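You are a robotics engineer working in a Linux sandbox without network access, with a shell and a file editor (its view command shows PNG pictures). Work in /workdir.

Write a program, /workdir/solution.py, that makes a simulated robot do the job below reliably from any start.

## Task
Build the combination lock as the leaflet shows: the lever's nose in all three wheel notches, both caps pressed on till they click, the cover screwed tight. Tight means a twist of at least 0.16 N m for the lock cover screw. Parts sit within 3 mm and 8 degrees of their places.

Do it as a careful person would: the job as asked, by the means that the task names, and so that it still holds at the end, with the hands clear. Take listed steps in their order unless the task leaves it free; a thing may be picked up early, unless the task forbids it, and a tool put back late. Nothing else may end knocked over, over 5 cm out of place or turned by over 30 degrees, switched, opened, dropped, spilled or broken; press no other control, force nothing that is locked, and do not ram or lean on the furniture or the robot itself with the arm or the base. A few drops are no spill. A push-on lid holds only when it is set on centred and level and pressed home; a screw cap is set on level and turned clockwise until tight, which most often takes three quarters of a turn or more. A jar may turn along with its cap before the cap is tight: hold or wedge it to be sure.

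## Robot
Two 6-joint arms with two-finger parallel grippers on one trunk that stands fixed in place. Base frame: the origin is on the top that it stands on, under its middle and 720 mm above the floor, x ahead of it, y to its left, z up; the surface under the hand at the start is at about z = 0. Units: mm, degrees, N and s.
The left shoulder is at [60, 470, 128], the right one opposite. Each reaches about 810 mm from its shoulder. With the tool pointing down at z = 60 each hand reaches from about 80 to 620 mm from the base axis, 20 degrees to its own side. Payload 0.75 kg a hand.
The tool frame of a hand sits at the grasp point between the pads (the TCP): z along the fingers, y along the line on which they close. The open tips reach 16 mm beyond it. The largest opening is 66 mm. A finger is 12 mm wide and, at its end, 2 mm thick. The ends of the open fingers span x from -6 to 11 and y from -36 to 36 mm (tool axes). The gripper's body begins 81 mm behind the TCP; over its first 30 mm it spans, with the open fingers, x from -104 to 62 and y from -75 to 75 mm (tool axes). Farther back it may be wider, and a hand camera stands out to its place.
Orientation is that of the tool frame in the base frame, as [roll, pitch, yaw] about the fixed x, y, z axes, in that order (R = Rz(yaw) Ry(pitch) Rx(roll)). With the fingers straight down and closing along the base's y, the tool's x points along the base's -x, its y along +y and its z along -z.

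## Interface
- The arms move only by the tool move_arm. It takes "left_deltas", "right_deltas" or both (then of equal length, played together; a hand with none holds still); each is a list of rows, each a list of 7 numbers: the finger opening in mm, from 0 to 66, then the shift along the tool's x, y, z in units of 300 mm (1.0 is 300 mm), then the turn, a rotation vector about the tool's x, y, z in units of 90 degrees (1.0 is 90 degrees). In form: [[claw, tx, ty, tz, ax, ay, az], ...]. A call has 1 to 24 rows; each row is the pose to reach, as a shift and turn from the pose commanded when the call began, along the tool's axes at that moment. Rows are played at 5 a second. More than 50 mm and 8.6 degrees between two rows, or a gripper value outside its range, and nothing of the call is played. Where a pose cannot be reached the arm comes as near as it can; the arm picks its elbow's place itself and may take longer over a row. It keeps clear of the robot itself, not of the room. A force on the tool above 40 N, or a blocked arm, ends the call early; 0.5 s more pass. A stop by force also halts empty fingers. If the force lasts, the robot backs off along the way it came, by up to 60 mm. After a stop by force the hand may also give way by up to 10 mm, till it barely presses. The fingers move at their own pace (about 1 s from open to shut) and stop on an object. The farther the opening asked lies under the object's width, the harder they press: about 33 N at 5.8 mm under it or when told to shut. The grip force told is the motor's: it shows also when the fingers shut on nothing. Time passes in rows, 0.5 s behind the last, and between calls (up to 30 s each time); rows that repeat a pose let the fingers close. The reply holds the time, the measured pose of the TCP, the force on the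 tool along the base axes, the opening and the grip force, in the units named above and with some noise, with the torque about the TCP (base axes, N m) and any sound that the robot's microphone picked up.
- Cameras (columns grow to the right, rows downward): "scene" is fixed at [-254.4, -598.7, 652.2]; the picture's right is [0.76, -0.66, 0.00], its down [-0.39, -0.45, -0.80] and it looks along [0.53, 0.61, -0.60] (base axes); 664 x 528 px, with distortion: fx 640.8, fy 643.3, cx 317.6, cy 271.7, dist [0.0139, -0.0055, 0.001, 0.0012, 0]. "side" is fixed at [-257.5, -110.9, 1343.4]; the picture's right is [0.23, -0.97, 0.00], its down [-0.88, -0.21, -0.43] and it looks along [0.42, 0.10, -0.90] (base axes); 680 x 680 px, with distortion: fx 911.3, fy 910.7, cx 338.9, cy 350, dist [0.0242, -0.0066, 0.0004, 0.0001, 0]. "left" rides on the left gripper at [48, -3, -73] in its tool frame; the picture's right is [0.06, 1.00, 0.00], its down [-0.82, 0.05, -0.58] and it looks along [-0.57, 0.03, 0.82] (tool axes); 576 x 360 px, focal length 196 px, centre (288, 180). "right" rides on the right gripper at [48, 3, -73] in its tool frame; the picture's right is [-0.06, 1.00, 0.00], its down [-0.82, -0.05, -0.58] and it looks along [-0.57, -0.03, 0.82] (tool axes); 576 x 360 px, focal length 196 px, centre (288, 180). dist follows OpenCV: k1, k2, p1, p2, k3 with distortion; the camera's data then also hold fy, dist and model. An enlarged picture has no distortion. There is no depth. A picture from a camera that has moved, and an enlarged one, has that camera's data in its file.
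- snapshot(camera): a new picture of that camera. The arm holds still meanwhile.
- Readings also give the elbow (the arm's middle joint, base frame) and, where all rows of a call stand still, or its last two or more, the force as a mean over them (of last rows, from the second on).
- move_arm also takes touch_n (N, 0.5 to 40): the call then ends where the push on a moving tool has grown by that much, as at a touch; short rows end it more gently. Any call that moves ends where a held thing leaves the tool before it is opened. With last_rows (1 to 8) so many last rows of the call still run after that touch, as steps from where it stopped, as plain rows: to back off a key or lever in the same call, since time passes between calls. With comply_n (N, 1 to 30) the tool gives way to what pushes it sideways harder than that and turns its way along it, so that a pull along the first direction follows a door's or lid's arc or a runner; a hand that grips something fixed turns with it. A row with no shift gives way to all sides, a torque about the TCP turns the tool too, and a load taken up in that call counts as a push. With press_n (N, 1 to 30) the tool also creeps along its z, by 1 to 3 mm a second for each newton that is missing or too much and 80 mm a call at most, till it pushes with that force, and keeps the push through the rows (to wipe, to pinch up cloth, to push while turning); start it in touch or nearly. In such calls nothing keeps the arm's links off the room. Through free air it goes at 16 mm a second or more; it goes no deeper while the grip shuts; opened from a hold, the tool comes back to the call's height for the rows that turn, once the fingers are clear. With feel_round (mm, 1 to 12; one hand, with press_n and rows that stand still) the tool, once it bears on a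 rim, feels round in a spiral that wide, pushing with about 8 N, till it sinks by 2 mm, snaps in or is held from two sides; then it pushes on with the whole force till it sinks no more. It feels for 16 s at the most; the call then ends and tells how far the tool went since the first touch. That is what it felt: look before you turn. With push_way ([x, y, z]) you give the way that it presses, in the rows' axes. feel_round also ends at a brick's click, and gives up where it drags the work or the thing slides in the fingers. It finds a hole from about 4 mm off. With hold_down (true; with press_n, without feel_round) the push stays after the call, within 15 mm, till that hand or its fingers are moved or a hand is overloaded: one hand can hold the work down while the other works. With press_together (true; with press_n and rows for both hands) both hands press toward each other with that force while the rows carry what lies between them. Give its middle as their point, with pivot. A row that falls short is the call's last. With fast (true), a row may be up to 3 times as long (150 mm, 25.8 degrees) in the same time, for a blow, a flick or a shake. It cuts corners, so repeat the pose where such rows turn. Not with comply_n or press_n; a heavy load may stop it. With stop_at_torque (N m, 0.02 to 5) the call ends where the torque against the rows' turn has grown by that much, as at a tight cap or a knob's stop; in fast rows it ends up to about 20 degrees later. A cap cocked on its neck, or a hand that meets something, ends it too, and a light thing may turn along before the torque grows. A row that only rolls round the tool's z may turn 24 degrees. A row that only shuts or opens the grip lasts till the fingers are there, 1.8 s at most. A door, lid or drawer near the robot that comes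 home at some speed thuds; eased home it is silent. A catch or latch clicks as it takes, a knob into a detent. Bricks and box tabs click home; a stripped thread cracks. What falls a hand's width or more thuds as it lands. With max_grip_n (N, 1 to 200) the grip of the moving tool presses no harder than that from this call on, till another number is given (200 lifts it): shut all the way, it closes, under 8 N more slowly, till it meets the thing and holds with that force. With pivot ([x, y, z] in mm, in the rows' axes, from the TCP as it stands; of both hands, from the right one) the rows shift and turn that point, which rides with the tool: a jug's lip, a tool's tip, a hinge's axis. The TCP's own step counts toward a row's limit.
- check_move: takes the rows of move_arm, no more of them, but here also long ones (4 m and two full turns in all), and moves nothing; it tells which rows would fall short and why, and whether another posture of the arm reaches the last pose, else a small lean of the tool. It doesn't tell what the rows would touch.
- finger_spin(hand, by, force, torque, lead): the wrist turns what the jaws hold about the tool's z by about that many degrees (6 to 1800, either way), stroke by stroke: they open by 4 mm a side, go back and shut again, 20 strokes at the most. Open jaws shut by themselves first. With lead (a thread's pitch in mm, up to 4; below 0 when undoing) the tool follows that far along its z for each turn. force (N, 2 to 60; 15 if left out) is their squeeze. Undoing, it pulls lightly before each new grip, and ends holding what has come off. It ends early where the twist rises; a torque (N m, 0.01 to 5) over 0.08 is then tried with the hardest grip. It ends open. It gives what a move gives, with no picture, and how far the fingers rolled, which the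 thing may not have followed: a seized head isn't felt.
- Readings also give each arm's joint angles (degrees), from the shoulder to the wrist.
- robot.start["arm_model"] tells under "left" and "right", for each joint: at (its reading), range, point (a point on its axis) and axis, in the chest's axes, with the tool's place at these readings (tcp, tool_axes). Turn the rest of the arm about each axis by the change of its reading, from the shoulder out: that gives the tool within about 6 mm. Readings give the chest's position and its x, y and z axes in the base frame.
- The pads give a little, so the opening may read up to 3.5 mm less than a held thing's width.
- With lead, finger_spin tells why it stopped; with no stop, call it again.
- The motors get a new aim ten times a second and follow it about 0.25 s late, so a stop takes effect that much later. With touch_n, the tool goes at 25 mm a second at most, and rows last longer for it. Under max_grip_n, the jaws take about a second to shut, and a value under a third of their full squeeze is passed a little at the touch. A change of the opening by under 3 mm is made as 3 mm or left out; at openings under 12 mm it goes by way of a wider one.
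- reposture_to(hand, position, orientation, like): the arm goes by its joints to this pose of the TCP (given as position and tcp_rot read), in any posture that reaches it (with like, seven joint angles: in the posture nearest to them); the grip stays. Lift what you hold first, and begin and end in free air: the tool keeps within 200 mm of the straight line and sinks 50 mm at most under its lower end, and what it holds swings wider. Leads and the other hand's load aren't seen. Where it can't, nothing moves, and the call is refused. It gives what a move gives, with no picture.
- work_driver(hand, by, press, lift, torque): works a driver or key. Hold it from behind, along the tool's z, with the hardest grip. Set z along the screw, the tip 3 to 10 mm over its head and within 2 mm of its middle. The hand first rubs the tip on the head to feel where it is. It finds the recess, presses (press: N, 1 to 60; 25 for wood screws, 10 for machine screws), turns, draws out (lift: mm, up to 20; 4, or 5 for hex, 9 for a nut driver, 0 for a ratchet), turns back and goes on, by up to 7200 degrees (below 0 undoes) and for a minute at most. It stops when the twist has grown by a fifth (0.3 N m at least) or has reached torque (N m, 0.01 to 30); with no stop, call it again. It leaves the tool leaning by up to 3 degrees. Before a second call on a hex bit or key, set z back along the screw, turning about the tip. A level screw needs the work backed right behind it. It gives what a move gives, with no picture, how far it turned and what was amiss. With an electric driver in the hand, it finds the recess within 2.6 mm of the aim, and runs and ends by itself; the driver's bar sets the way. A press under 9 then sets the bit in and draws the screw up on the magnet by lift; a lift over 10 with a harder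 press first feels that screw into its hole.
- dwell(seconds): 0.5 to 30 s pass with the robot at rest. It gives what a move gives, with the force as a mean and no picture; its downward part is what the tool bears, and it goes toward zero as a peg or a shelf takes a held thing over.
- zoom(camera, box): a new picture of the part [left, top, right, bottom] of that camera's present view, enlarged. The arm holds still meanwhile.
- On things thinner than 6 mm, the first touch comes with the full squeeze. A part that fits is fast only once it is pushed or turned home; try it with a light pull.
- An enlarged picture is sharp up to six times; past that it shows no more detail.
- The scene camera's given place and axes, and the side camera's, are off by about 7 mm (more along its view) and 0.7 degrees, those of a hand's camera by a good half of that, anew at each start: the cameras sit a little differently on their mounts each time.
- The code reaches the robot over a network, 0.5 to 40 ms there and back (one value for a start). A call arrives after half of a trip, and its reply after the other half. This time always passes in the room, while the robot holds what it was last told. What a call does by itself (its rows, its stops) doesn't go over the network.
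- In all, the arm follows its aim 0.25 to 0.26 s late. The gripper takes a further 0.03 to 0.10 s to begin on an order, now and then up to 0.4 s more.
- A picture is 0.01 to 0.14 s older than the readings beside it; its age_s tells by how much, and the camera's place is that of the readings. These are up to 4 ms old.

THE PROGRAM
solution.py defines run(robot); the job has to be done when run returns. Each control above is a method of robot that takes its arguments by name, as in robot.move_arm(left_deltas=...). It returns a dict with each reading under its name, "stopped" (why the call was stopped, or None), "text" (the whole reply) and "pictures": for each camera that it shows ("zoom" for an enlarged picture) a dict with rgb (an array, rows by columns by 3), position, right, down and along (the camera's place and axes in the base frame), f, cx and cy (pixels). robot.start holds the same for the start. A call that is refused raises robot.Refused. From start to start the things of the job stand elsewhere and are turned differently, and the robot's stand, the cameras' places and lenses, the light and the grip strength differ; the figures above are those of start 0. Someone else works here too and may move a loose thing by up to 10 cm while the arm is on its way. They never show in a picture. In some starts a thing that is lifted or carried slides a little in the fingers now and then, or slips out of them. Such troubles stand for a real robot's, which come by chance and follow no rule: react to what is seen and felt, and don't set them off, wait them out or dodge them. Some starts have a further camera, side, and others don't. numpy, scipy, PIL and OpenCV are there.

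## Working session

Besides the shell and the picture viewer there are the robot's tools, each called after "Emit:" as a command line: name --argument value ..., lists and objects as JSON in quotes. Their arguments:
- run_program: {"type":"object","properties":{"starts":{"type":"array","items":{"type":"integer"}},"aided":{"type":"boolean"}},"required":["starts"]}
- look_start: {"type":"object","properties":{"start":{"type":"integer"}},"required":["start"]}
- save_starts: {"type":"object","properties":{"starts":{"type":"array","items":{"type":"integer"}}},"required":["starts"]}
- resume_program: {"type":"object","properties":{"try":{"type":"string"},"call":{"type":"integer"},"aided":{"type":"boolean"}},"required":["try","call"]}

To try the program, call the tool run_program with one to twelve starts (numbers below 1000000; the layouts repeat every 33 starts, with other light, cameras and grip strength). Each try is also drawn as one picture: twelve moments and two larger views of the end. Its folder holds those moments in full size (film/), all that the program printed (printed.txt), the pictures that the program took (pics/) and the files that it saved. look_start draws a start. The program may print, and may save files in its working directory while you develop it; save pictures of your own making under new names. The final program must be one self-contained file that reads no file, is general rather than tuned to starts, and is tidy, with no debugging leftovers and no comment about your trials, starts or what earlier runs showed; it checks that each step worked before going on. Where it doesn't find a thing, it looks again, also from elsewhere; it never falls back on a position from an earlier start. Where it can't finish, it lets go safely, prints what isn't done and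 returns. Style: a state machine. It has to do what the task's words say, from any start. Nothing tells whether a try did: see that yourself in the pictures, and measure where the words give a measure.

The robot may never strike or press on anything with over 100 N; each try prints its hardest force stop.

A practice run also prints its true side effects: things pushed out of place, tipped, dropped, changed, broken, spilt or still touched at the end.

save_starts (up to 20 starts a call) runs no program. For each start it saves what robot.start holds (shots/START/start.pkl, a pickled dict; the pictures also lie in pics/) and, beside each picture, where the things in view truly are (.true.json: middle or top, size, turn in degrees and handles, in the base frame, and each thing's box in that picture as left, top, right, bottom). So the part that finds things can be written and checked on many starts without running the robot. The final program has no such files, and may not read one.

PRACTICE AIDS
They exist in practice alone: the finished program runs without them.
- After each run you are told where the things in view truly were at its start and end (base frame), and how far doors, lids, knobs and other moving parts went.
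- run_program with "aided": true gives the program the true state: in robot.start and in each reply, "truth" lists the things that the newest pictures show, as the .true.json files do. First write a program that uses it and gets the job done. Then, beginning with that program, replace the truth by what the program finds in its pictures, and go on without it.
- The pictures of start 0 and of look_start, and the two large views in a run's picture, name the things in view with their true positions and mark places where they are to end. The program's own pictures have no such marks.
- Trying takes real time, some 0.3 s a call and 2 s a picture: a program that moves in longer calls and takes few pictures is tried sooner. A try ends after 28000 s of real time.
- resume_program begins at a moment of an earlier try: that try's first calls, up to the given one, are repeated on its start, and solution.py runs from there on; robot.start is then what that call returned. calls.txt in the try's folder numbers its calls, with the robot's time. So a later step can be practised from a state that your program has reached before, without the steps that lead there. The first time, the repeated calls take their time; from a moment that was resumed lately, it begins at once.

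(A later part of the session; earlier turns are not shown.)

```bash
cd /workdir && cat src/30_camera.py src/40_shape.py
```

```text
# ---------------------------------------------------------------- cameras and their calibration

class View:
    """A hand camera's picture and the true pose it was taken from."""

    def __init__(self, arm, picture):
        self.arm, self.rgb = arm, np.asarray(picture['rgb'], np.uint8)
        self.focal = float(picture['f'])
        self.centre = np.array([picture['cx'], picture['cy']]) - 0.5
        self.size = np.array(self.rgb.shape[1::-1])
        self.told_joints = arm.inverse(told_camera(picture) @ inv(arm.told_mount))
        self.width = self.gap = arm.read('grip_width')
        self.correction = np.eye(4)
        self.update()

    def update(self):
        self.pose = self.arm.forward(self.told_joints + self.arm.offset) @ self.arm.mount @ self.correction
        self.tool = self.pose @ inv(self.arm.mount)
        self.eye = self.pose[:3, 3]

    def project(self, points):
        """Pixels and depths of points."""
        local = (points - self.eye) @ self.pose[:3, :3]
        depth = np.maximum(local[..., 2:], 1e-3)
        return self.focal * local[..., :2] / depth + self.centre, depth[..., 0]

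    def inside(self, pixels, margin=2):
        return np.all((pixels >= margin) & (pixels < self.size - 1 - margin), -1)

    def on_plane(self, pixel, height):
        ray = self.pose[:3, :3] @ np.append((np.asarray(pixel) - self.centre) / self.focal, 1)
        return self.eye + ray * (height - self.eye[Z]) / ray[Z]

    def homography(self, corner, cell, height):
        """From a level grid (rows along x, columns along y) to pixels."""
        plane = np.array([[0, cell, corner[X]], [cell, 0, corner[Y]], [0, 0, height]], float)
        plane[:, 2] -= self.eye
        lens = np.array([[self.focal, 0, self.centre[0]], [0, self.focal, self.centre[1]], [0, 0, 1]])
        return lens @ self.pose[:3, :3].T @ plane

    def from_above(self, image, corner, cell, shape, height):
        """An image of this view laid onto a level grid."""
        return cv2.warpPerspective(image, self.homography(corner, cell, height), shape[::-1],
                                   flags=cv2.INTER_LINEAR | cv2.WARP_INVERSE_MAP)


def take_view(arm, points=None):
    """A picture from a hand's camera, enlarged round the given points."""
    if points is None:
        return View(arm, arm.link.call('snapshot', camera=arm.side)['pictures'][arm.side])
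    local = apply(inv(arm.pose @ arm.mount), points)
    pixels = np.clip(arm.lens[:2] + arm.lens[2] * local[:, :2] / np.maximum(local[:, 2:], 1), 0, arm.frame)
    size = arm.frame * np.clip(np.ceil(72 * (np.ptp(pixels, axis=0) / arm.frame).max()) / 72, 1 / 6, 1)
    corner = np.clip(np.rint((pixels.min(0) + pixels.max(0) - size) / 2), 0, arm.frame - size)
    box = np.rint(np.r_[corner, corner + size]).astype(int).tolist()
    return View(arm, arm.link.call('zoom', camera=arm.side, box=box)['pictures']['zoom'])


def bench_features(view, cell=0.7, size=720):
    """Upright SIFT features of a view laid onto the bench: pixels, places and descriptors."""
    corner = view.on_plane(view.size / 2, 0)[:2] - cell * size / 2
    grey = cv2.cvtColor(view.rgb, cv2.COLOR_RGB2GRAY).astype(np.float32)
    grey = np.clip(120 * (grey / np.median(grey)) ** 0.6, 1, 255)
    flat = view.from_above(grey, corner, cell, (size, size), 5).astype(np.uint8)
    sift = cv2.SIFT_create(1300, contrastThreshold=0.008)
    found = sift.detect(flat, cv2.erode((flat > 0).astype(np.uint8), np.ones((15, 15))))
    keys = list({key.pt: key for key in found}.values())
    for key in keys:
        key.angle = 0
    keys, descriptors = sift.compute(flat, keys)
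    if len(keys) < 12:
        return np.zeros((0, 2)), np.zeros((0, 2)), np.zeros((0, 128), np.float32)
    spots = np.array([key.pt for key in keys]) - 0.25
    places = corner + cell * spots[:, ::-1]
    pixels, _ = view.project(np.c_[places, np.full(len(places), 5)])
    return pixels, places, np.sqrt(descriptors / descriptors.sum(1, keepdims=True))


def match_features(first, second, reach=75):
    """Index pairs of the features that two views share."""
    (_, here, mine), (_, there, yours) = first, second
    if min(len(here), len(there)) < 12 or norm(here.mean(0) - there.mean(0)) > 330:
        return np.zeros((0, 2), int)
    likeness = mine @ yours.T
    for axis in (X, Y):
        likeness *= abs(here[:, axis, None].astype(np.float32) - there[:, axis].astype(np.float32)) < reach
    rows, best = np.arange(len(here)), likeness.argmax(1)
    top, mutual = likeness[rows, best], likeness.argmax(0)[best] == rows
    likeness[rows, best] = 0
    good = rows[mutual & (top > 0.88) & (1 - top < 0.7 * (1 - likeness.max(1)))]
    if len(good) >= 12:
        _, agree = cv2.findHomography(here[good], there[best[good]], cv2.RANSAC, 4.0)
        if agree is not None and agree.sum() >= 12:
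            return np.c_[good, best[good]][agree.ravel() > 0]
    return np.zeros((0, 2), int)


def feature_tracks(views):
    """Landmarks seen three times or more: for each sighting its view, landmark and pixel; their places."""
    features = [bench_features(view) for view in views]
    first = np.cumsum([0] + [len(f[0]) for f in features])
    pairs = np.vstack([match_features(features[i], features[j]) + first[[i, j]]
                       for i in range(len(views)) for j in range(i)])
    graph = sparse.coo_matrix((np.ones(len(pairs)), pairs.T), shape=(first[-1], first[-1]))
    label = connected_components(graph, directed=False)[1]
    keep = np.bincount(label)[label] >= 3
    if keep.sum() < 300:
        raise Trouble('the pictures of the bench do not overlap')
    landmark = np.unique(label[keep], return_inverse=True)[1]
    pixels, places = (np.vstack([f[k] for f in features])[keep] for k in (0, 1))
    points = np.zeros((landmark.max() + 1, 3))
    points[landmark, :2] = places
    return np.repeat(np.arange(len(views)), np.diff(first))[keep], landmark, pixels, points


def camera_slopes(view):
    """How the camera moves, in its own axes, with the six joint offsets and with its mount."""
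    joints = view.told_joints + view.arm.offset + 0.01 * np.eye(6)
    moved = view.arm.forward(joints) @ view.arm.mount @ view.correction
    return np.c_[100 * pose_step(inv(view.pose) @ moved).T, np.eye(6)]


def adjust_bundle(arms, views, tracks, tolerances, mount_spread):
    """Fit joint offsets, camera mounts and landmarks to the sightings; gives the median error in pixels."""
    seen_in, landmark, pixels, points = tracks
    mounts = [arm.mount for arm in arms]
    count, rows = len(views), np.repeat(np.arange(2 * len(pixels)), 9)
    columns = np.c_[6 * seen_in[:, None] + np.arange(6), 6 * count + 3 * landmark[:, None] + np.arange(3)]
    spread = np.r_[np.tile([3.0] * 6 + [mount_spread] * 3 + [0.4] * 3, len(arms)),
                   np.tile([0.3] * 3 + [0.06] * 3, count)]
    stiffness = (0.4 / spread) ** 2
    focal = np.array([view.focal for view in views])[seen_in, None]
    centre = np.array([view.centre for view in views])[seen_in]
    for tolerance in tolerances:
        poses = np.array([view.pose for view in views])[seen_in]
        local = np.einsum('nji,nj->ni', poses[:, :3, :3], points[landmark] - poses[:, :3, 3])
        error = pixels - centre - focal * local[:, :2] / local[:, 2:]
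        weight = 1 / np.sqrt(1 + (error ** 2).sum(1) / tolerance ** 2)
        slope = np.zeros((len(local), 2, 3))
        slope[:, 0, 0] = slope[:, 1, 1] = focal[:, 0] / local[:, 2]
        slope[:, :, 2] = -focal * local[:, :2] / local[:, 2:] ** 2
        slope *= weight[:, None, None]
        blocks = np.concatenate([-slope, np.radians(np.cross(slope, local[:, None])),
                                 np.einsum('nak,njk->naj', slope, poses[:, :3, :3])], 2)
        jacobian = sparse.csr_matrix((blocks.ravel(), (rows, np.repeat(columns, 2, 0).ravel())))
        on_bench = np.zeros_like(points) + 1e-5
        on_bench[:, Z] += 0.1 / tolerance ** 2 / (1 + (points[:, Z] / (2 * tolerance)) ** 2) ** 2
        normal = (jacobian.T @ jacobian + sparse.diags(np.r_[np.zeros(6 * count), on_bench.ravel()])).tocsr()
        pull = jacobian.T @ (error * weight[:, None]).ravel()
        pull[6 * count + Z::3] -= on_bench[:, Z] * points[:, Z]
        cameras, marks = slice(6 * count), slice(6 * count, None)
        loose = normal[marks, marks].tobsr((3, 3))
        loose.data[:] = inv(loose.data)
        coupling = normal[cameras, marks]
        reduced = normal[cameras, cameras].toarray() - (coupling @ loose @ coupling.T).toarray()
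        chain = np.c_[np.zeros((6 * count, 12 * len(arms))), np.eye(6 * count)]
        for i, view in enumerate(views):
            k = arms.index(view.arm)
            chain[6 * i:6 * i + 6, 12 * k:12 * k + 12] = camera_slopes(view)
        now = np.concatenate([np.r_[arm.offset, pose_step(inv(mount) @ arm.mount)] for arm, mount in zip(arms, mounts)]
                             + [pose_step(view.correction) for view in views])
        step = np.linalg.solve(chain.T @ reduced @ chain + np.diag(stiffness),
                               chain.T @ (pull[cameras] - coupling @ (loose @ pull[marks])) - stiffness * now)
        points += np.clip(loose @ (pull[marks] - coupling.T @ (chain @ step)), -40, 40).reshape(-1, 3)
        for arm, change in zip(arms, step[:12 * len(arms)].reshape(-1, 12)):
            arm.offset, arm.aim = arm.offset + change[:6], arm.aim + change[:6]
            arm.mount = arm.mount @ small_pose(change[6:])
        for view, change in zip(views, step[12 * len(arms):].reshape(-1, 6)):
            view.correction = view.correction @ small_pose(change)
            view.update()
    return float(np.median(norm(error, axis=1)))


# ---------------------------------------------------------------- shapes and how they are fitted to pictures

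class Shape:
    """A rigid thing as convex solids, fixed edges and round walls whose outline depends on the view."""

    def __init__(self, spacing):
        self.spacing, self.edges, self.walls, self.solids = spacing, [], [], []

    def along(self, length):
        count = int(np.clip(np.ceil(length / self.spacing), 2, 48))
        return (np.arange(count)[:, None] + 0.5) / count

    def lines(self, *corners):
        for a, b in zip(np.array(corners, float), np.array(corners[1:], float)):
            points = a + self.along(norm(b - a)) * (b - a)
            self.edges.append(np.c_[points, np.tile(unit(b - a), (len(points), 1))])
        return self

    def ring(self, radius, z, at=(0, 0), gap=0.0):
        """A level circle, open by `gap` degrees to either side of the x axis."""
        angle = np.radians(gap + (360 - 2 * gap) * self.along(max(2 * np.pi * radius, 16 * self.spacing)))
        cos, sin, zero = np.cos(angle), np.sin(angle), 0 * angle
        self.edges.append(np.c_[at[0] + radius * cos, at[1] + radius * sin, z + zero, -sin, cos, zero])
        return self

    def box(self, xs, ys, zs, rounding=0.0):
        """A block; rounded edges show a little inside its corners."""
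        low, high = np.array([xs, ys, zs], float).T + [[0.3 * rounding], [-0.3 * rounding]]
        self.solids.append(np.array(list(product(*zip(low, high)))))
        for axis, corner in product(range(3), self.solids[-1]):
            if corner[axis] == low[axis]:
                step = np.eye(3)[axis]
                self.lines(corner + rounding * step, corner + (high[axis] - low[axis] - rounding) * step)
        return self

    def lathe(self, *profile, at=(0, 0), gap=0.0, smooth=False):
        """A round body through (radius, height) points, from the bottom up; a smooth one shows no rims."""
        around = np.radians(np.arange(0, 360, 22.5))
        rims = [np.c_[at[0] + r * np.cos(around), at[1] + r * np.sin(around), z + 0 * around] for r, z in profile]
        self.solids.append(np.vstack(rims))
        for (r0, z0), (r1, z1) in zip(profile, profile[1:]):
            for t in self.along(np.hypot(r1 - r0, z1 - z0))[:, 0]:
                self.walls.append([*at, r0 + t * (r1 - r0), z0 + t * (z1 - z0), (r1 - r0) / (z1 - z0)])
        for radius, z in () if smooth else profile:
            self.ring(radius, z, at, gap)
        return self

    @cached_property
    def corners(self):
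        return np.vstack(self.solids)

    @cached_property
    def middle(self):
        return (self.corners.min(0) + self.corners.max(0)) / 2

    @cached_property
    def radius(self):
        return norm(self.corners - self.middle, axis=1).max()

    @cached_property
    def faces(self):
        return [np.unique(ConvexHull(solid).equations.round(4), axis=0) for solid in self.solids]

    def outline(self, eye):
        """Points and directions of all edges as seen from `eye`, hidden ones included."""
        edges = list(self.edges)
        if self.walls:
            x, y, radius, z, slope = np.array(self.walls).T
            cosine = (radius + slope * (eye[Z] - z)) / np.hypot(eye[X] - x, eye[Y] - y)
            seen = abs(cosine) < 0.97
            for side in (-1, 1):
                angle = np.arctan2(eye[Y] - y, eye[X] - x) + side * np.arccos(np.clip(cosine, -1, 1))
                cos, sin = np.cos(angle), np.sin(angle)
                edges.append(np.c_[x + radius * cos, y + radius * sin, z, slope * cos, slope * sin, 1 + 0 * z][seen])
        edges = np.vstack(edges)
        return edges[:, :3], unit(edges[:, 3:])

    def hides(self, points, eye, margin):
        """Which points the solids, grown by `margin`, hide from `eye`."""
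        hidden = np.zeros(len(points), bool)
        for faces in self.faces:
            start = faces[:, :3] @ points.T + faces[:, 3:] - margin
            rise = faces[:, :3] @ eye[:, None] + faces[:, 3:] - margin - start
            cross = -start / np.where(rise == 0, 1e-9, rise)
            enter = np.where(rise < 0, cross, 0).max(0)
            hidden |= np.maximum(enter, 0) < np.where(rise >= 0, cross, 1).min(0)
        return hidden


FINGER_SECTIONS = np.array([  # z, x from, x to, inner face, outer face
    [15.8, -1.1, 8.8, -0.3, 1.1], [-25, -16.5, 16.5, 4.0, 19.5], [-52, -27, 27, 7.0, 27], [-72, -27, 27, 7.0, 27]])
FINGER_TIP, PAD_MIDDLE = 15.8, 3.5
HOUSING = [((-22, 22), (-73, 73), (-102, -72)), ((-118, -56), (-32, 32), (-142, -89)),
           ((38, 63), (-22, 22), (-96, -70)), ((-56, 40), (-38, 38), (-215, -80))]


def finger_corners(width, side):
    return np.array([[[x, side * (width / 2 + y), z] for x, y in ((x0, y0), (x1, y0), (x1, y1), (x0, y1))]
                     for z, x0, x1, y0, y1 in FINGER_SECTIONS])


@lru_cache(maxsize=None)
def finger_shape(width):
    shape = Shape(1.5)
    for side in (-1, 1):
        sections = finger_corners(width, side)
        shape.solids += [np.vstack(sections[:2]), np.vstack(sections[1:])]
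        shape.lines(*sections[0], sections[0, 0])
        for tip, knuckle in zip(*sections[:2]):
            shape.lines(tip, knuckle)
    return shape


def seen_edges(shape, pose, view, others=()):
    """The edge samples of a placed shape that a view shows: points, pixels, normals and pixels per mm."""
    eye = apply(inv(pose), view.eye)
    points, tangents = shape.outline(eye)
    keep = view.inside(view.project(apply(pose, points))[0], 4)
    keep[keep] = ~shape.hides(points[keep], eye, -0.08)
    points, tangents = apply(pose, points[keep]), tangents[keep] @ pose[:3, :3].T
    keep = np.ones(len(points), bool)
    for other, place in [*others, (finger_shape(round(view.gap, 1)), view.tool)]:
        if other is not shape:
            keep[keep] = ~other.hides(apply(inv(place), points[keep]), apply(inv(place), view.eye), 0.4)
    pixels, depth = view.project(points[keep])
    along = view.project(points[keep] + 0.1 * tangents[keep])[0] - pixels
    return points[keep], pixels, unit(along)[:, ::-1] * [1, -1], view.focal / depth


@lru_cache(maxsize=12)
def log_picture(view, level):
    if level:
        return cv2.pyrDown(log_picture(view, level - 1))
    return cv2.GaussianBlur(np.log(view.rgb.astype(np.float32) + 15), (0, 0), 0.8)


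def sample(image, pixels):
    flat = pixels.reshape(len(pixels), -1, 2).astype(np.float32)
    values = cv2.remap(image, flat, None, cv2.INTER_LINEAR, borderMode=cv2.BORDER_REPLICATE)
    return values.reshape(pixels.shape[:-1] + image.shape[2:])


def edge_strength(across, along):
    """0 to 1, from the changes of log colour across and along an expected edge."""
    contrast = np.maximum(np.sqrt(np.maximum((across ** 2).sum(-1) - 3 * (along ** 2).sum(-1), 0)) - 0.015, 0)
    return contrast / (contrast + 0.1)


def find_edges(view, pixels, normals, reach):
    """Offsets along the normals to edges within about `reach` pixels, and how strong these are."""
    level = int(np.clip(np.ceil(np.log2(np.median(reach) / 3.2)), 0, 4))
    taps = np.arange(-10, 11)
    tangents = normals[:, ::-1] * [-1, 1]
    spots = (pixels[:, None, None] / 2 ** level + taps[:, None, None] * normals[:, None, None]
             + np.array([-1, 0, 1])[:, None] * tangents[:, None, None])
    strip = sample(log_picture(view, level), spots)
    strength = edge_strength((strip[:, 2:] - strip[:, :-2]).mean(2), strip[:, 1:-1, 2] - strip[:, 1:-1, 0])
    before, peak, after = strength[:, :-2], strength[:, 1:-1], strength[:, 2:]
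    offset = (taps[2:-2] + (before - after) / np.minimum(2 * (before + after - 2 * peak), -1e-6)) * 2 ** level
    weight = np.where((peak > before) & (peak >= after), peak * np.exp(-0.5 * (offset / reach[:, None]) ** 2), 0)
    return (weight ** 2 * offset).sum(1) / ((weight ** 2).sum(1) + 1e-9), weight.max(1)


@dataclass
class Fit:
    pose: np.ndarray
    score: float = 0.0
    seen: int = 0


def fit(shape, pose, views, spread, reach, axes=np.eye(4), others=(), slack=0.3):
    """Fit a shape's pose to the edges in some views.

    `spread` is how far each shift and turn along `axes` may go, `reach` how far off the edges may be
    at first, and `slack` how far the views may disagree. The score is the share of edges found.
    """
    frame = make_pose(apply(pose, shape.middle), axes[:3, :3])
    state = np.zeros(6 + 2 * len(views))
    stiffness = 1 / np.r_[spread, np.full(2 * len(views), slack if len(views) > 1 else 1e-3)] ** 2
    for blur in np.geomspace(reach, 0.3, 4 + int(2 * np.log2(max(reach / 0.3, 1)))).tolist() + [0.3]:
        placed = frame @ small_pose(state[:6]) @ inv(frame) @ pose
        normal, pull, found = np.diag(stiffness), -stiffness * state, []
        for i, view in enumerate(views):
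            points, pixels, normals, scale = seen_edges(shape, placed, view, others)
            if len(points) < 6:
                continue
            drift = slice(6 + 2 * i, 8 + 2 * i)
            width = np.hypot(blur * scale, 0.8)
            offset, strength = find_edges(view, pixels + scale[:, None] * state[drift], normals, width)
            lean = ((pixels - view.centre) * normals).sum(1) / view.focal
            push = np.c_[normals, -lean] @ view.pose[:3, :3].T @ frame[:3, :3]
            slopes = np.zeros((len(points), len(state)))
            slopes[:, :3], slopes[:, drift] = push, normals
            slopes[:, 3:6] = np.radians(np.cross(apply(inv(frame), points) - state[:3], push))
            weight = strength * (scale / width) ** 2 * min(1.0, 60 / len(points))
            normal += slopes.T @ (weight[:, None] * slopes)
            pull += slopes.T @ (weight * offset / scale)
            found.append(strength)
        state += np.linalg.solve(normal, pull)
    found = np.concatenate(found + [np.zeros(1)])
    return Fit(frame @ small_pose(state[:6]) @ inv(frame) @ pose, float(found.mean()), len(found) - 1)


def centre_on_fingers(arm, views):
    """Correct the place of a hand camera by where it sees its own fingertips."""
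    own = [view for view in views if view.arm is arm]
    fits = [fit(finger_shape(round(view.width, 1)), view.tool, [view], [2] * 3 + [0.01] * 3, 2.0) for view in own]
    error = np.median([apply(inv(view.tool), found.pose[:3, 3]) for view, found in zip(own, fits)], 0)
    arm.mount = shift(*-error) @ arm.mount
    for view in own:
        view.update()


def calibrate(arms, views):
    """Find the joint offsets and camera mounts; gives the median error in pixels."""
    tracks = feature_tracks(views)
    adjust_bundle(arms, views, tracks, np.geomspace(40, 0.6, 13).tolist() + [0.6] * 5, 6.0)
    for arm in arms:
        centre_on_fingers(arm, views)
    return adjust_bundle(arms, views, tracks, [2, 1, 0.6, 0.6, 0.6, 0.6], 0.1)
```

```bash
cd /workdir && cat src/50_parts.py src/60_space.py src/70_bench.py
```

```text
# ---------------------------------------------------------------- the lock and its parts
# The lock's frame stands on the bench under the main post, its x axis towards the bolt's end.

PILLARS, THIN_PIN, BOLT_PIN, LEVER_PIN = ((76, -31), (-34, 32)), (36, 31), (72, 0), (46.5, 0)


def base_shape():
    shape = Shape(2.5).box((-73, 117), (-60, 60), (0, 22.6), 1.8).box((-43.6, 87), (-42.1, 42.1), (22, 28), 0.7)
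    shape.lathe((11, 29), (11, 34)).lathe((6, 34), (6, 74.8), (4.5, 76.3))
    shape.lathe((3, 29), (3, 54.3), (2, 55.3), at=THIN_PIN).lathe((3.5, 29), (3.5, 40.2), (2.5, 41.2), at=BOLT_PIN)
    for place in PILLARS:
        shape.lathe((6.9, 29), (6.9, 81.8), at=place).ring(3, 81.8, place)
    return shape.box((58, 84), (12.5, 17.5), (29, 34.8), 1).box((58, 84), (-17.5, -12.5), (29, 34.8), 1)


def wheel_shape():
    shape = Shape(1.5).lathe((27, 0), (27, 5), gap=9.6).ring(14.2, 5).ring(6.45, 5)
    return shape.lines((26.6, 4.5, 5), (19, 4.5, 5), (19, -4.5, 5), (26.6, -4.5, 5))


def cap_shape(radius):
    return Shape(0.8).lathe((radius, 0), (radius, 10.6), (radius - 1.2, 12.3)).ring(radius, 7.6)


def bolt_shape():
    shape = Shape(1.5).box((-15.5, 28.5), (-12, 12), (0, 17.5), 1).box((-36.3, -15), (-12, 12), (0, 4.5), 1)
    return shape.lathe((3.5, 4.5), (3.5, 35.3), (2.5, 36.3), at=(-25.5, 0)).ring(4.8, 17.5)


def lever_shape():
    shape = Shape(1.0).box((-8.9, 8.9), (-8.9, 8.9), (0, 23), 1).box((8, 26), (-3, 3), (0, 23), 1)
    return shape.ring(4.2, 23).ring(4.2, 0)


def cover_shape():
    shape = Shape(3.0).box((-69, 69), (-46, 46), (0, 62), 2).lathe((14.1, 62), (14.1, 78)).ring(3.5, 78)
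    for x, y in PILLARS:
        shape.ring(3.4, 62, (x - 21.5, y))
    return shape


def driver_shape():
    """The screwdriver, standing on its tip."""
    shape = Shape(2.0).lathe((0.8, 0), (2.3, 5), (2.3, 99.5), smooth=True).ring(2.3, 12.7).ring(2.3, 99.5)
    shape.lathe((8.5, 99.5), (12.7, 102.5), (13.7, 107.5), (12.6, 118.5), (12.9, 124.3), smooth=True).ring(12.9, 124.3)
    handle = (12.9, 124.3), (16, 142.5), (16.4, 162.5), (16.9, 185.2), (16.3, 192.5), (14.7, 198.7), (4, 202.2)
    return shape.lathe(*handle, smooth=True).ring(16.9, 185.2)


BASE, WHEEL, BOLT, LEVER, COVER = base_shape(), wheel_shape(), bolt_shape(), lever_shape(), cover_shape()
DRIVER = driver_shape()
POST_CAP, LEVER_CAP = cap_shape(10.5), cap_shape(8.0)
SPACER = Shape(1.0).lathe((12.4, 0), (12.4, 4)).ring(7.0, 4)
DISC = Shape(1.2).lathe((17.6, 0), (17.6, 5.5), (17, 6)).ring(6.6, 6)
SPRING = Shape(0.8).lathe((6.05, 0), (6.05, 16)).ring(3.6, 16).ring(3.6, 0)
PLUNGER = Shape(0.8).lathe((6.8, 0), (6.8, 18.7), (4, 21.8)).ring(6.8, 11.2)
SCREW = Shape(0.6).lathe((2, -12), (3, -10.5), (3, 0)).lathe((5.5, 0), (5.5, 3), (4.3, 4.1))


def grips(point, width, depths, turns=(0, 180), tilts=range(-180, 180, 5), across=(PAD_MIDDLE,)):
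    """Tool poses that pinch a part at `point`, the tips `depths` beyond it; with their widths and costs."""
    turn, tilt, depth, x = grid(turns, tilts, depths, across)
    poses = shift(*point) @ rot(Z, turn) @ rot(Y, tilt) @ DOWN @ shift(-x, 0, depth - FINGER_TIP)
    return poses, np.full(len(poses), width), 0.25 * (max(depths) - depth) + 0.1 * abs(x - PAD_MIDDLE)


class Kind:
    """A kind of part: its shape, the turns that leave it the same, how it can lie and be held."""

    def __init__(self, shape, holds, rests=(0,), round_=True, reversible=False):
        self.shape, self.round = shape, round_
        self.grips, self.widths, self.costs = (np.concatenate(column) for column in zip(*holds))
        self.spins = rot(Z, np.arange(0.0, 360, 15 if round_ else 360))
        if reversible:
            self.spins = np.vstack([self.spins, shift(z=2 * shape.middle[Z]) @ rot(X, 180) @ self.spins])
        self.rests = [self.grounded(turn if np.ndim(turn) else rot(Y, turn)) for turn in rests]

    def grounded(self, turn):
        """The pose with this turn that has its middle over the origin and touches the plane z = 0."""
        centred = turn @ shift(*-self.shape.middle)
        return shift(z=-apply(centred, self.shape.corners)[:, Z].min()) @ centred


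RIM_TURNS = [turn for turn in range(0, 360, 10) if 25 < (turn + 90) % 180 < 155]
wheel = Kind(WHEEL, [grips((0, 0, 2.5), 54, (7.5, 4.5, 1.9), RIM_TURNS, (-20, -10, 0, 10, 20))], round_=False)
spacer = Kind(SPACER, [grips((0, 0, 2), 24.8, (7, 4, 1.5), (0,), (-20, -10, 0, 10, 20))], reversible=True)
disc = Kind(DISC, [grips((0, 0, 3), 35.2, (7.5, 4.5, 2.4), (0,), (-20, -10, 0, 10, 20))])
post_cap = Kind(POST_CAP, [grips((0, 0, 6.5), 21, (4.5, 2.5), (0,))], (0, 90, 180))
lever_cap = Kind(LEVER_CAP, [grips((0, 0, 6.5), 16, (4.5, 2.5), (0,))], (0, 90, 180))
spring = Kind(SPRING, [grips((0, 0, 9), 12.1, (6.5, 4, 2), (0,))], (0, 90), reversible=True)
plunger = Kind(PLUNGER, [grips((0, 0, 11), 13.6, (7, 4, 2), (0,))], (0, 90, 180))
screw = Kind(SCREW, [grips((0, 0, 1.5), 11, (3.5, 2.5), (0,), across=(2, PAD_MIDDLE, 5.5))], (76, 180))
bolt = Kind(BOLT, [grips((x, 0, 12), 24, (4,)) for x in (0, 10, 16, 22)], round_=False)
lever = Kind(LEVER, [grips((0, 0, 13), 17.8, (7, 3)), grips((8.5, 0, 11.5), 35, (3,), (90, 270))],
             (0, rot(X, 90), -90), round_=False, reversible=True)
cover = Kind(COVER, [grips((0, 0, 70), 28.2, (6,), range(0, 360, 15), (-10, 0, 10))], round_=False)
driver = Kind(DRIVER, [grips((0, 0, 112), 27, (9, 6), (0,), (-116, -104, 104, 116))], (87,))
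AXIAL_GRIP, HANDLE_WIDTH = shift(z=141) @ DOWN @ shift(x=-1), 32.0


@dataclass(eq=False)
class Part:
    name: str
    kind: Kind
    seat: np.ndarray            # its place in the lock's frame
    mouth: float                # the height at which it first meets what it goes onto
    drop: float = 0.0           # how far above the seat it may be let go
    pose: np.ndarray = None
    fitted: bool = False

    @property
    def shape(self):
        return self.kind.shape

    @property
    def placed(self):
        return self.shape, self.pose

    @property
    def target(self):
        return shift(z=self.drop) @ self.seat

    @property
    def entry(self):
        return self.mouth - self.seat[Z, 3]


def leaflet():
    """The parts in the order in which they go in."""
    parts = []
    for level, metal in enumerate(('brass', 'steel', 'copper')):
        parts += [Part(f'{metal} wheel', wheel, shift(z=34 + 9 * level), 76.3, 3),
                  Part(f'spacer {level + 1}', spacer, shift(z=39 + 9 * level), 76.3, 8)]
    return parts + [
        Part('drive disc', disc, shift(z=61), 76.3, 3),
        Part('post cap', post_cap, shift(z=68.5), 76.3),
        Part('bolt', bolt, shift(*BOLT_PIN, 29), 41.2),
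        Part('lever', lever, shift(*LEVER_PIN, 33.5) @ rot(Z, 180), 65.5),
        Part('lever cap', lever_cap, shift(*LEVER_PIN, 57.7), 65.5),
        Part('spring', spring, shift(*THIN_PIN, 29), 55.3, 10),
        Part('plunger', plunger, shift(*THIN_PIN, 45), 55.3),
        Part('cover', cover, shift(21.5, 0, 23), 82),
        *[Part(f'screw {k + 1}', screw, shift(*place, 92), 97) for k, place in enumerate(PILLARS)]]


# ---------------------------------------------------------------- free space and planning in it

CELL, MAP_CORNER, MAP_SHAPE = 1.5, np.array([-150.0, -570.0]), (560, 880)
LEVELS = np.r_[0:30:2, 30:102:3, 102:200:12, 230, 600]
HOVER, MOVE_COST = 45.0, 3.0
BEST_UPWARD = np.array([0.12, 0, -1])   # in tool axes: a slight lean puts the camera more nearly overhead


def map_cells(points):
    cells = np.clip(np.rint((points[..., :2] - MAP_CORNER) / CELL), 0, np.subtract(MAP_SHAPE, 1)).astype(int)
    return cells[..., 0], cells[..., 1]


def draw_solids(placed):
    """A height map of (shape, pose) pairs."""
    height = np.zeros(MAP_SHAPE, np.float32)
    solids = [apply(pose, solid) for shape, pose in placed for solid in shape.solids]
    for solid in sorted(solids, key=lambda corners: corners[:, Z].max()):
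        outline = cv2.convexHull(np.rint(16 * (solid[:, 1::-1] - MAP_CORNER[::-1]) / CELL).astype(np.int32))
        cv2.fillConvexPoly(height, outline, float(solid[:, Z].max()), shift=4)
    return height


def robot_body():
    """The room that the robot keeps free round its mast and shoulders."""
    shape = Shape(50.0)
    for radius, top in ((56, 70), (38, 110), (20, 590)):
        shape.lathe((radius, 0), (radius, top))
    for side, (radius, top) in product((-1, 1), ((118, 80), (88, 130), (50, 190))):
        shape.lathe((radius, 0), (radius, top), at=(60, 470 * side))
    return shape, np.eye(4)


def lattice(near, far, counts):
    """Points that fill the block between two four-cornered sections."""
    u, v, w = (t[:, None] for t in grid(*[np.linspace(0, 1, count) for count in counts]))
    a, b, c, d = near[:, None] * (1 - w) + far[:, None] * w
    return (a * (1 - u) + b * u) * (1 - v) + (d * (1 - u) + c * u) * v


@lru_cache(maxsize=None)
def hand_points(opening):
    blocks = []
    for side in (-1, 1):
        tip, knuckle, root, _ = finger_corners(opening, side)
        blocks += [lattice(tip, knuckle, (4, 2, 10)), lattice(knuckle, root, (5, 3, 4))]
    for spans in HOUSING:
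        blocks.append(np.transpose(grid(*[np.linspace(a, b, int((b - a) / 22) + 2) for a, b in spans])))
    return np.vstack(blocks)


class Space:
    """Where things stand, as heights and as the room to the side at each level."""

    def __init__(self, ground, placed):
        self.height = np.maximum(ground, draw_solids([robot_body(), *placed]))
        self.rooms = np.array([np.minimum(4 * CELL * cv2.distanceTransform(
            (self.height <= level).astype(np.uint8), cv2.DIST_L2, 5), 255).astype(np.uint8) for level in LEVELS])

    def room(self, points, below=0.0):
        """How far points, lowered by `below`, are from the nearest thing beside them."""
        cells, z = map_cells(points), points[..., Z] - below
        level = np.minimum(np.searchsorted(LEVELS, z), len(LEVELS) - 1)
        return np.where(z >= self.height[cells], self.rooms[level, *cells] / 4, 0)

    def crowding(self, tools, points, margin=0.0):
        """0 where points that ride with the tool have ample room, up to 1 where little; inf where they hit."""
        back = np.maximum(FINGER_TIP - points[:, Z], 0)
        spare = self.room(apply(tools, points), 0.3 + 0.05 * back + margin) - (0.5 + 0.05 * back + margin)
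        tight = (1 - spare / (4 + 0.08 * back)).max(-1, initial=0)
        return np.where(tight < 1, tight ** 2, np.inf)

    def posture_cost(self, arm, tools):
        """How awkward tool poses are for an arm; inf where it cannot take them."""
        joints = np.nan_to_num(arm.inverse(tools), nan=999)
        slack = np.minimum(joints - JOINT_LOW, JOINT_HIGH - joints)
        cost = (2 * np.clip(1 - slack / 30, 0, 1) ** 2 + (joints * [0, 0, 0, 1 / 120, 0, 1 / 250]) ** 2).sum(-1)
        elbow_room = self.room(arm.frames(joints)[0][..., :3, 3])
        return np.where((slack > 0).all(-1) & (elbow_room > 40), cost, np.inf)

    def hand_cost(self, arm, tools, openings):
        """The cost of bringing an open hand down to each of some tool poses."""
        cost = np.maximum(self.posture_cost(arm, tools), self.posture_cost(arm, shift(z=HOVER + 15) @ tools))
        for opening in set(openings):
            rows = np.flatnonzero((openings == opening) & np.isfinite(cost))
            for chunk in np.array_split(rows, len(rows) // 500 + 1):
                cost[chunk] += 4 * self.crowding(tools[chunk], hand_points(opening))
        return cost

    def clearings(self, count):
        """Level, open spots between the arms where a part can be set down."""
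        x, y = grid(np.arange(90, 400, 10), np.arange(-160, 260, 10))
        cells = map_cells(np.c_[x, y])
        spots = np.c_[x, y, self.height[cells]]
        level = (ndimage.minimum_filter(self.height, 41)[cells] > spots[:, Z] - 1) & (spots[:, Z] < 15)
        room = np.minimum(self.room(spots, -2), 60) + 0.5 * self.room(spots, -40)
        worth = np.where(level & (self.room(spots, -2) > 28), room - 0.3 * norm(spots[:, :2] - (130, 10), axis=1), -1e9)
        chosen = []
        while len(chosen) < count and worth.max() > -1e9:
            chosen.append(spots[worth.argmax()])
            worth[norm(spots - chosen[-1], axis=1) < 50] = -1e9
        return chosen

    def route(self, arm, goal, points):
        """Waypoints to the joints `goal` that keep the hand's and its load's points clear, as low as may be."""
        ends = arm.forward(np.array([arm.aim, goal]))
        middle = arm.inverse(shift(300, -150 * arm.sign, 220) @ DOWN)
        for margin, via, height in product((14, 4), ([], [middle]), (0, 70, 110, 150, 190, 230)):
            first, last = (raised(arm, end, height) for end in ends)
            path = np.array([arm.aim, first, *via, last, goal])
            if np.isnan(path).any():
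                continue
            tools = arm.forward(arm.between(path, 15))
            away = norm(tools[:, None, :2, 3] - ends[:, :2, 3], axis=-1).min(1)
            tools, margins = tools[away > 6], np.minimum(margin, 0.4 * (away[away > 6, None] - 6))
            if np.isfinite(self.crowding(tools, points, margins) + self.posture_cost(arm, tools)).all():
                return path[1:]
        raise Trouble('there is no clear way')


def raised(arm, T, height):
    """Joints for a pose lifted to at least `height`, drawn in if the arm is too short."""
    if T[Z, 3] >= height:
        return arm.inverse(T)
    T = shift(z=height - T[Z, 3]) @ T
    wrist = apply(T, (0, 0, -HAND_LENGTH)) - arm.shoulder
    excess = max(norm(wrist[:2]) - np.sqrt(595 ** 2 - wrist[Z] ** 2), 0)
    return arm.inverse(shift(*-excess * unit(wrist[:2])) @ T)


def jaw_opening(width):
    return np.minimum(np.ceil(width + 10), WIDE_OPEN)


@dataclass
class Move:
    """One pick and place: the part's pose at both ends and the tool's pose on the part."""
    arm: Arm
    start: np.ndarray
    goal: np.ndarray
    grip: np.ndarray
    width: float
    final: bool
    cost: float


def grip_costs(space, arm, kind, poses, tilt_scale):
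    """For each pose of a part and each grip the least cost, and the spin of the part that gives it."""
    turned = poses[:, None] @ kind.spins
    upward = np.einsum('psi,gij->psgj', turned[..., Z, :3], kind.grips[:, :3, :3])
    tilt, roll = angle_between(upward, -UP), 90 - angle_between(upward, np.eye(3)[Y])
    least_roll = abs(roll).min((1, 2), keepdims=True)
    pose, spin, grip = index = np.nonzero((tilt < 58) & (abs(roll) < least_roll + 8))
    cost = np.full(tilt.shape, np.inf)
    cost[index] = (space.hand_cost(arm, turned[pose, spin] @ kind.grips[grip], jaw_opening(kind.widths[grip]))
                   + (angle_between(upward[index], BEST_UPWARD) / tilt_scale) ** 2 + (roll[index] / 15) ** 2
                   + kind.costs[grip])
    return cost.min(1), cost.argmin(1)


def plan_move(space, arms, kind, pose, seat, spots):
    """The first move of the cheapest chain that takes a part to its seat, setting it down at `spots` if need be."""
    stations = [shift(*spot) @ rot(Z, turn) @ rest for spot in spots for rest in kind.rests
                for turn in range(0, 360, 360 if kind.round and abs(rest[Z, Z]) > 0.999 else 30)]
    poses = np.array([pose, *stations, seat])
    tables = []
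    for arm in arms:
        loose, seated = grip_costs(space, arm, kind, poses[:-1], 35), grip_costs(space, arm, kind, poses[-1:], 14)
        tables.append([np.vstack(pair) for pair in zip(loose, seated)])
    cost, spin = map(np.array, zip(*tables))
    to_go = np.r_[np.full(len(poses) - 1, np.inf), 0]
    for _ in range(4):
        onward = cost + to_go[:, None]
        total = MOVE_COST + cost + onward.min(1, keepdims=True)
        to_go[1:-1] = total.min((0, 2))[1:-1]
    a, g = np.unravel_index(total[:, 0].argmin(), total[:, 0].shape)
    goal = onward[a, :, g].argmin()
    return Move(arms[a], poses[0] @ kind.spins[spin[a, 0, g]], poses[goal] @ kind.spins[spin[a, goal, g]],
                kind.grips[g], kind.widths[g], goal == len(poses) - 1, total[a, 0, g])


# ---------------------------------------------------------------- the survey of the bench

SURVEY_ROWS = {'left': (80, 230, 380, 540), 'right': (-40, -180, -310)}
SURVEY_BOX = np.array([0.25, 0, 0.75, 0.5])     # the part of the picture above the fingers


def survey_postures(arm, lap):
    """Joints from which a hand's camera sees the bench from many sides; each lap gives other ones."""
    yaw, way, slant = grid(np.arange(0, 360, 15), np.arange(0, 360, 30), (8, 18, 28))
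    looks = rot(Z, way) @ rot(Y, slant) @ rot(Z, yaw - way) @ DOWN @ shift(z=-320) @ rot(Y, 10)
    rows = SURVEY_ROWS[arm.side]
    spots = [(x, y) for columns, order in (((110, 280, 450), rows), ((170, 370, 480), rows[::-1]))
             for row, y in enumerate(order) for x in columns[::1 - 2 * (row % 2)]]
    for k, spot in enumerate(spots, 31 * lap):
        tools = shift(*spot) @ looks @ shift(*-arm.mount[:3, 3])
        joints = np.nan_to_num(arm.inverse(tools), nan=999)
        hand = apply(tools, hand_points(WIDE_OPEN)[::3])
        safe = (np.all((joints > JOINT_LOW) & (joints < JOINT_HIGH), -1) & (arm.frames(joints)[0][:, Y, 3] < 490)
                & np.all((hand > (20, -600, 140)) & (hand < (560, 490, 600)), (1, 2))
                & (norm(tools[:, :2, 3], axis=1) > 175) & (norm(hand[..., :2], axis=-1).min(1) > 70))
        cost = (abs(joints[:, 5] - 130 * np.sin(0.9 * k)) / 30 + abs(wrap(way - 137.5 * k)) / 60
                + abs(slant - (24 if k % 3 else 10)) / 10)
        if safe.any():
            yield joints[np.argmin(np.where(safe, cost, np.inf))]


def parking(arm):
    return shift(300, -380 * arm.sign, 230) @ rot(Z, 25 * arm.sign) @ DOWN


def open_pixels(view):
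    """Where a view is not blocked by its own fingers."""
    mask = np.ones(view.size[::-1], np.uint8)
    for side in (-1, 1):
        finger = apply(view.tool, np.vstack(finger_corners(view.width, side)[:2]))
        cv2.fillConvexPoly(mask, cv2.convexHull(np.rint(view.project(finger)[0]).astype(np.int32)), 0)
    return cv2.erode(mask, np.ones((7, 7)))


def mosaic(views, height):
    """The median of all views laid onto the map at a height, in log colours; NaN where under three see it."""
    layers = np.full((*MAP_SHAPE, 3, len(views)), 255, np.uint8)
    count = np.zeros(MAP_SHAPE, int)
    for k, view in enumerate(views):
        laid = view.from_above(np.dstack([view.rgb, 255 * open_pixels(view)]), MAP_CORNER, CELL, MAP_SHAPE, height)
        seen = laid[..., 3] == 255
        layers[seen, :, k] = laid[seen, :3]
        count += seen
    layers.sort(kind='stable')
    middle = [np.take_along_axis(layers, index[..., None, None], 3)[..., 0] for index in ((count - 1) // 2, count // 2)]
    return np.where(count[..., None] >= 3, np.mean(middle, 0, np.float32), np.nan)
```

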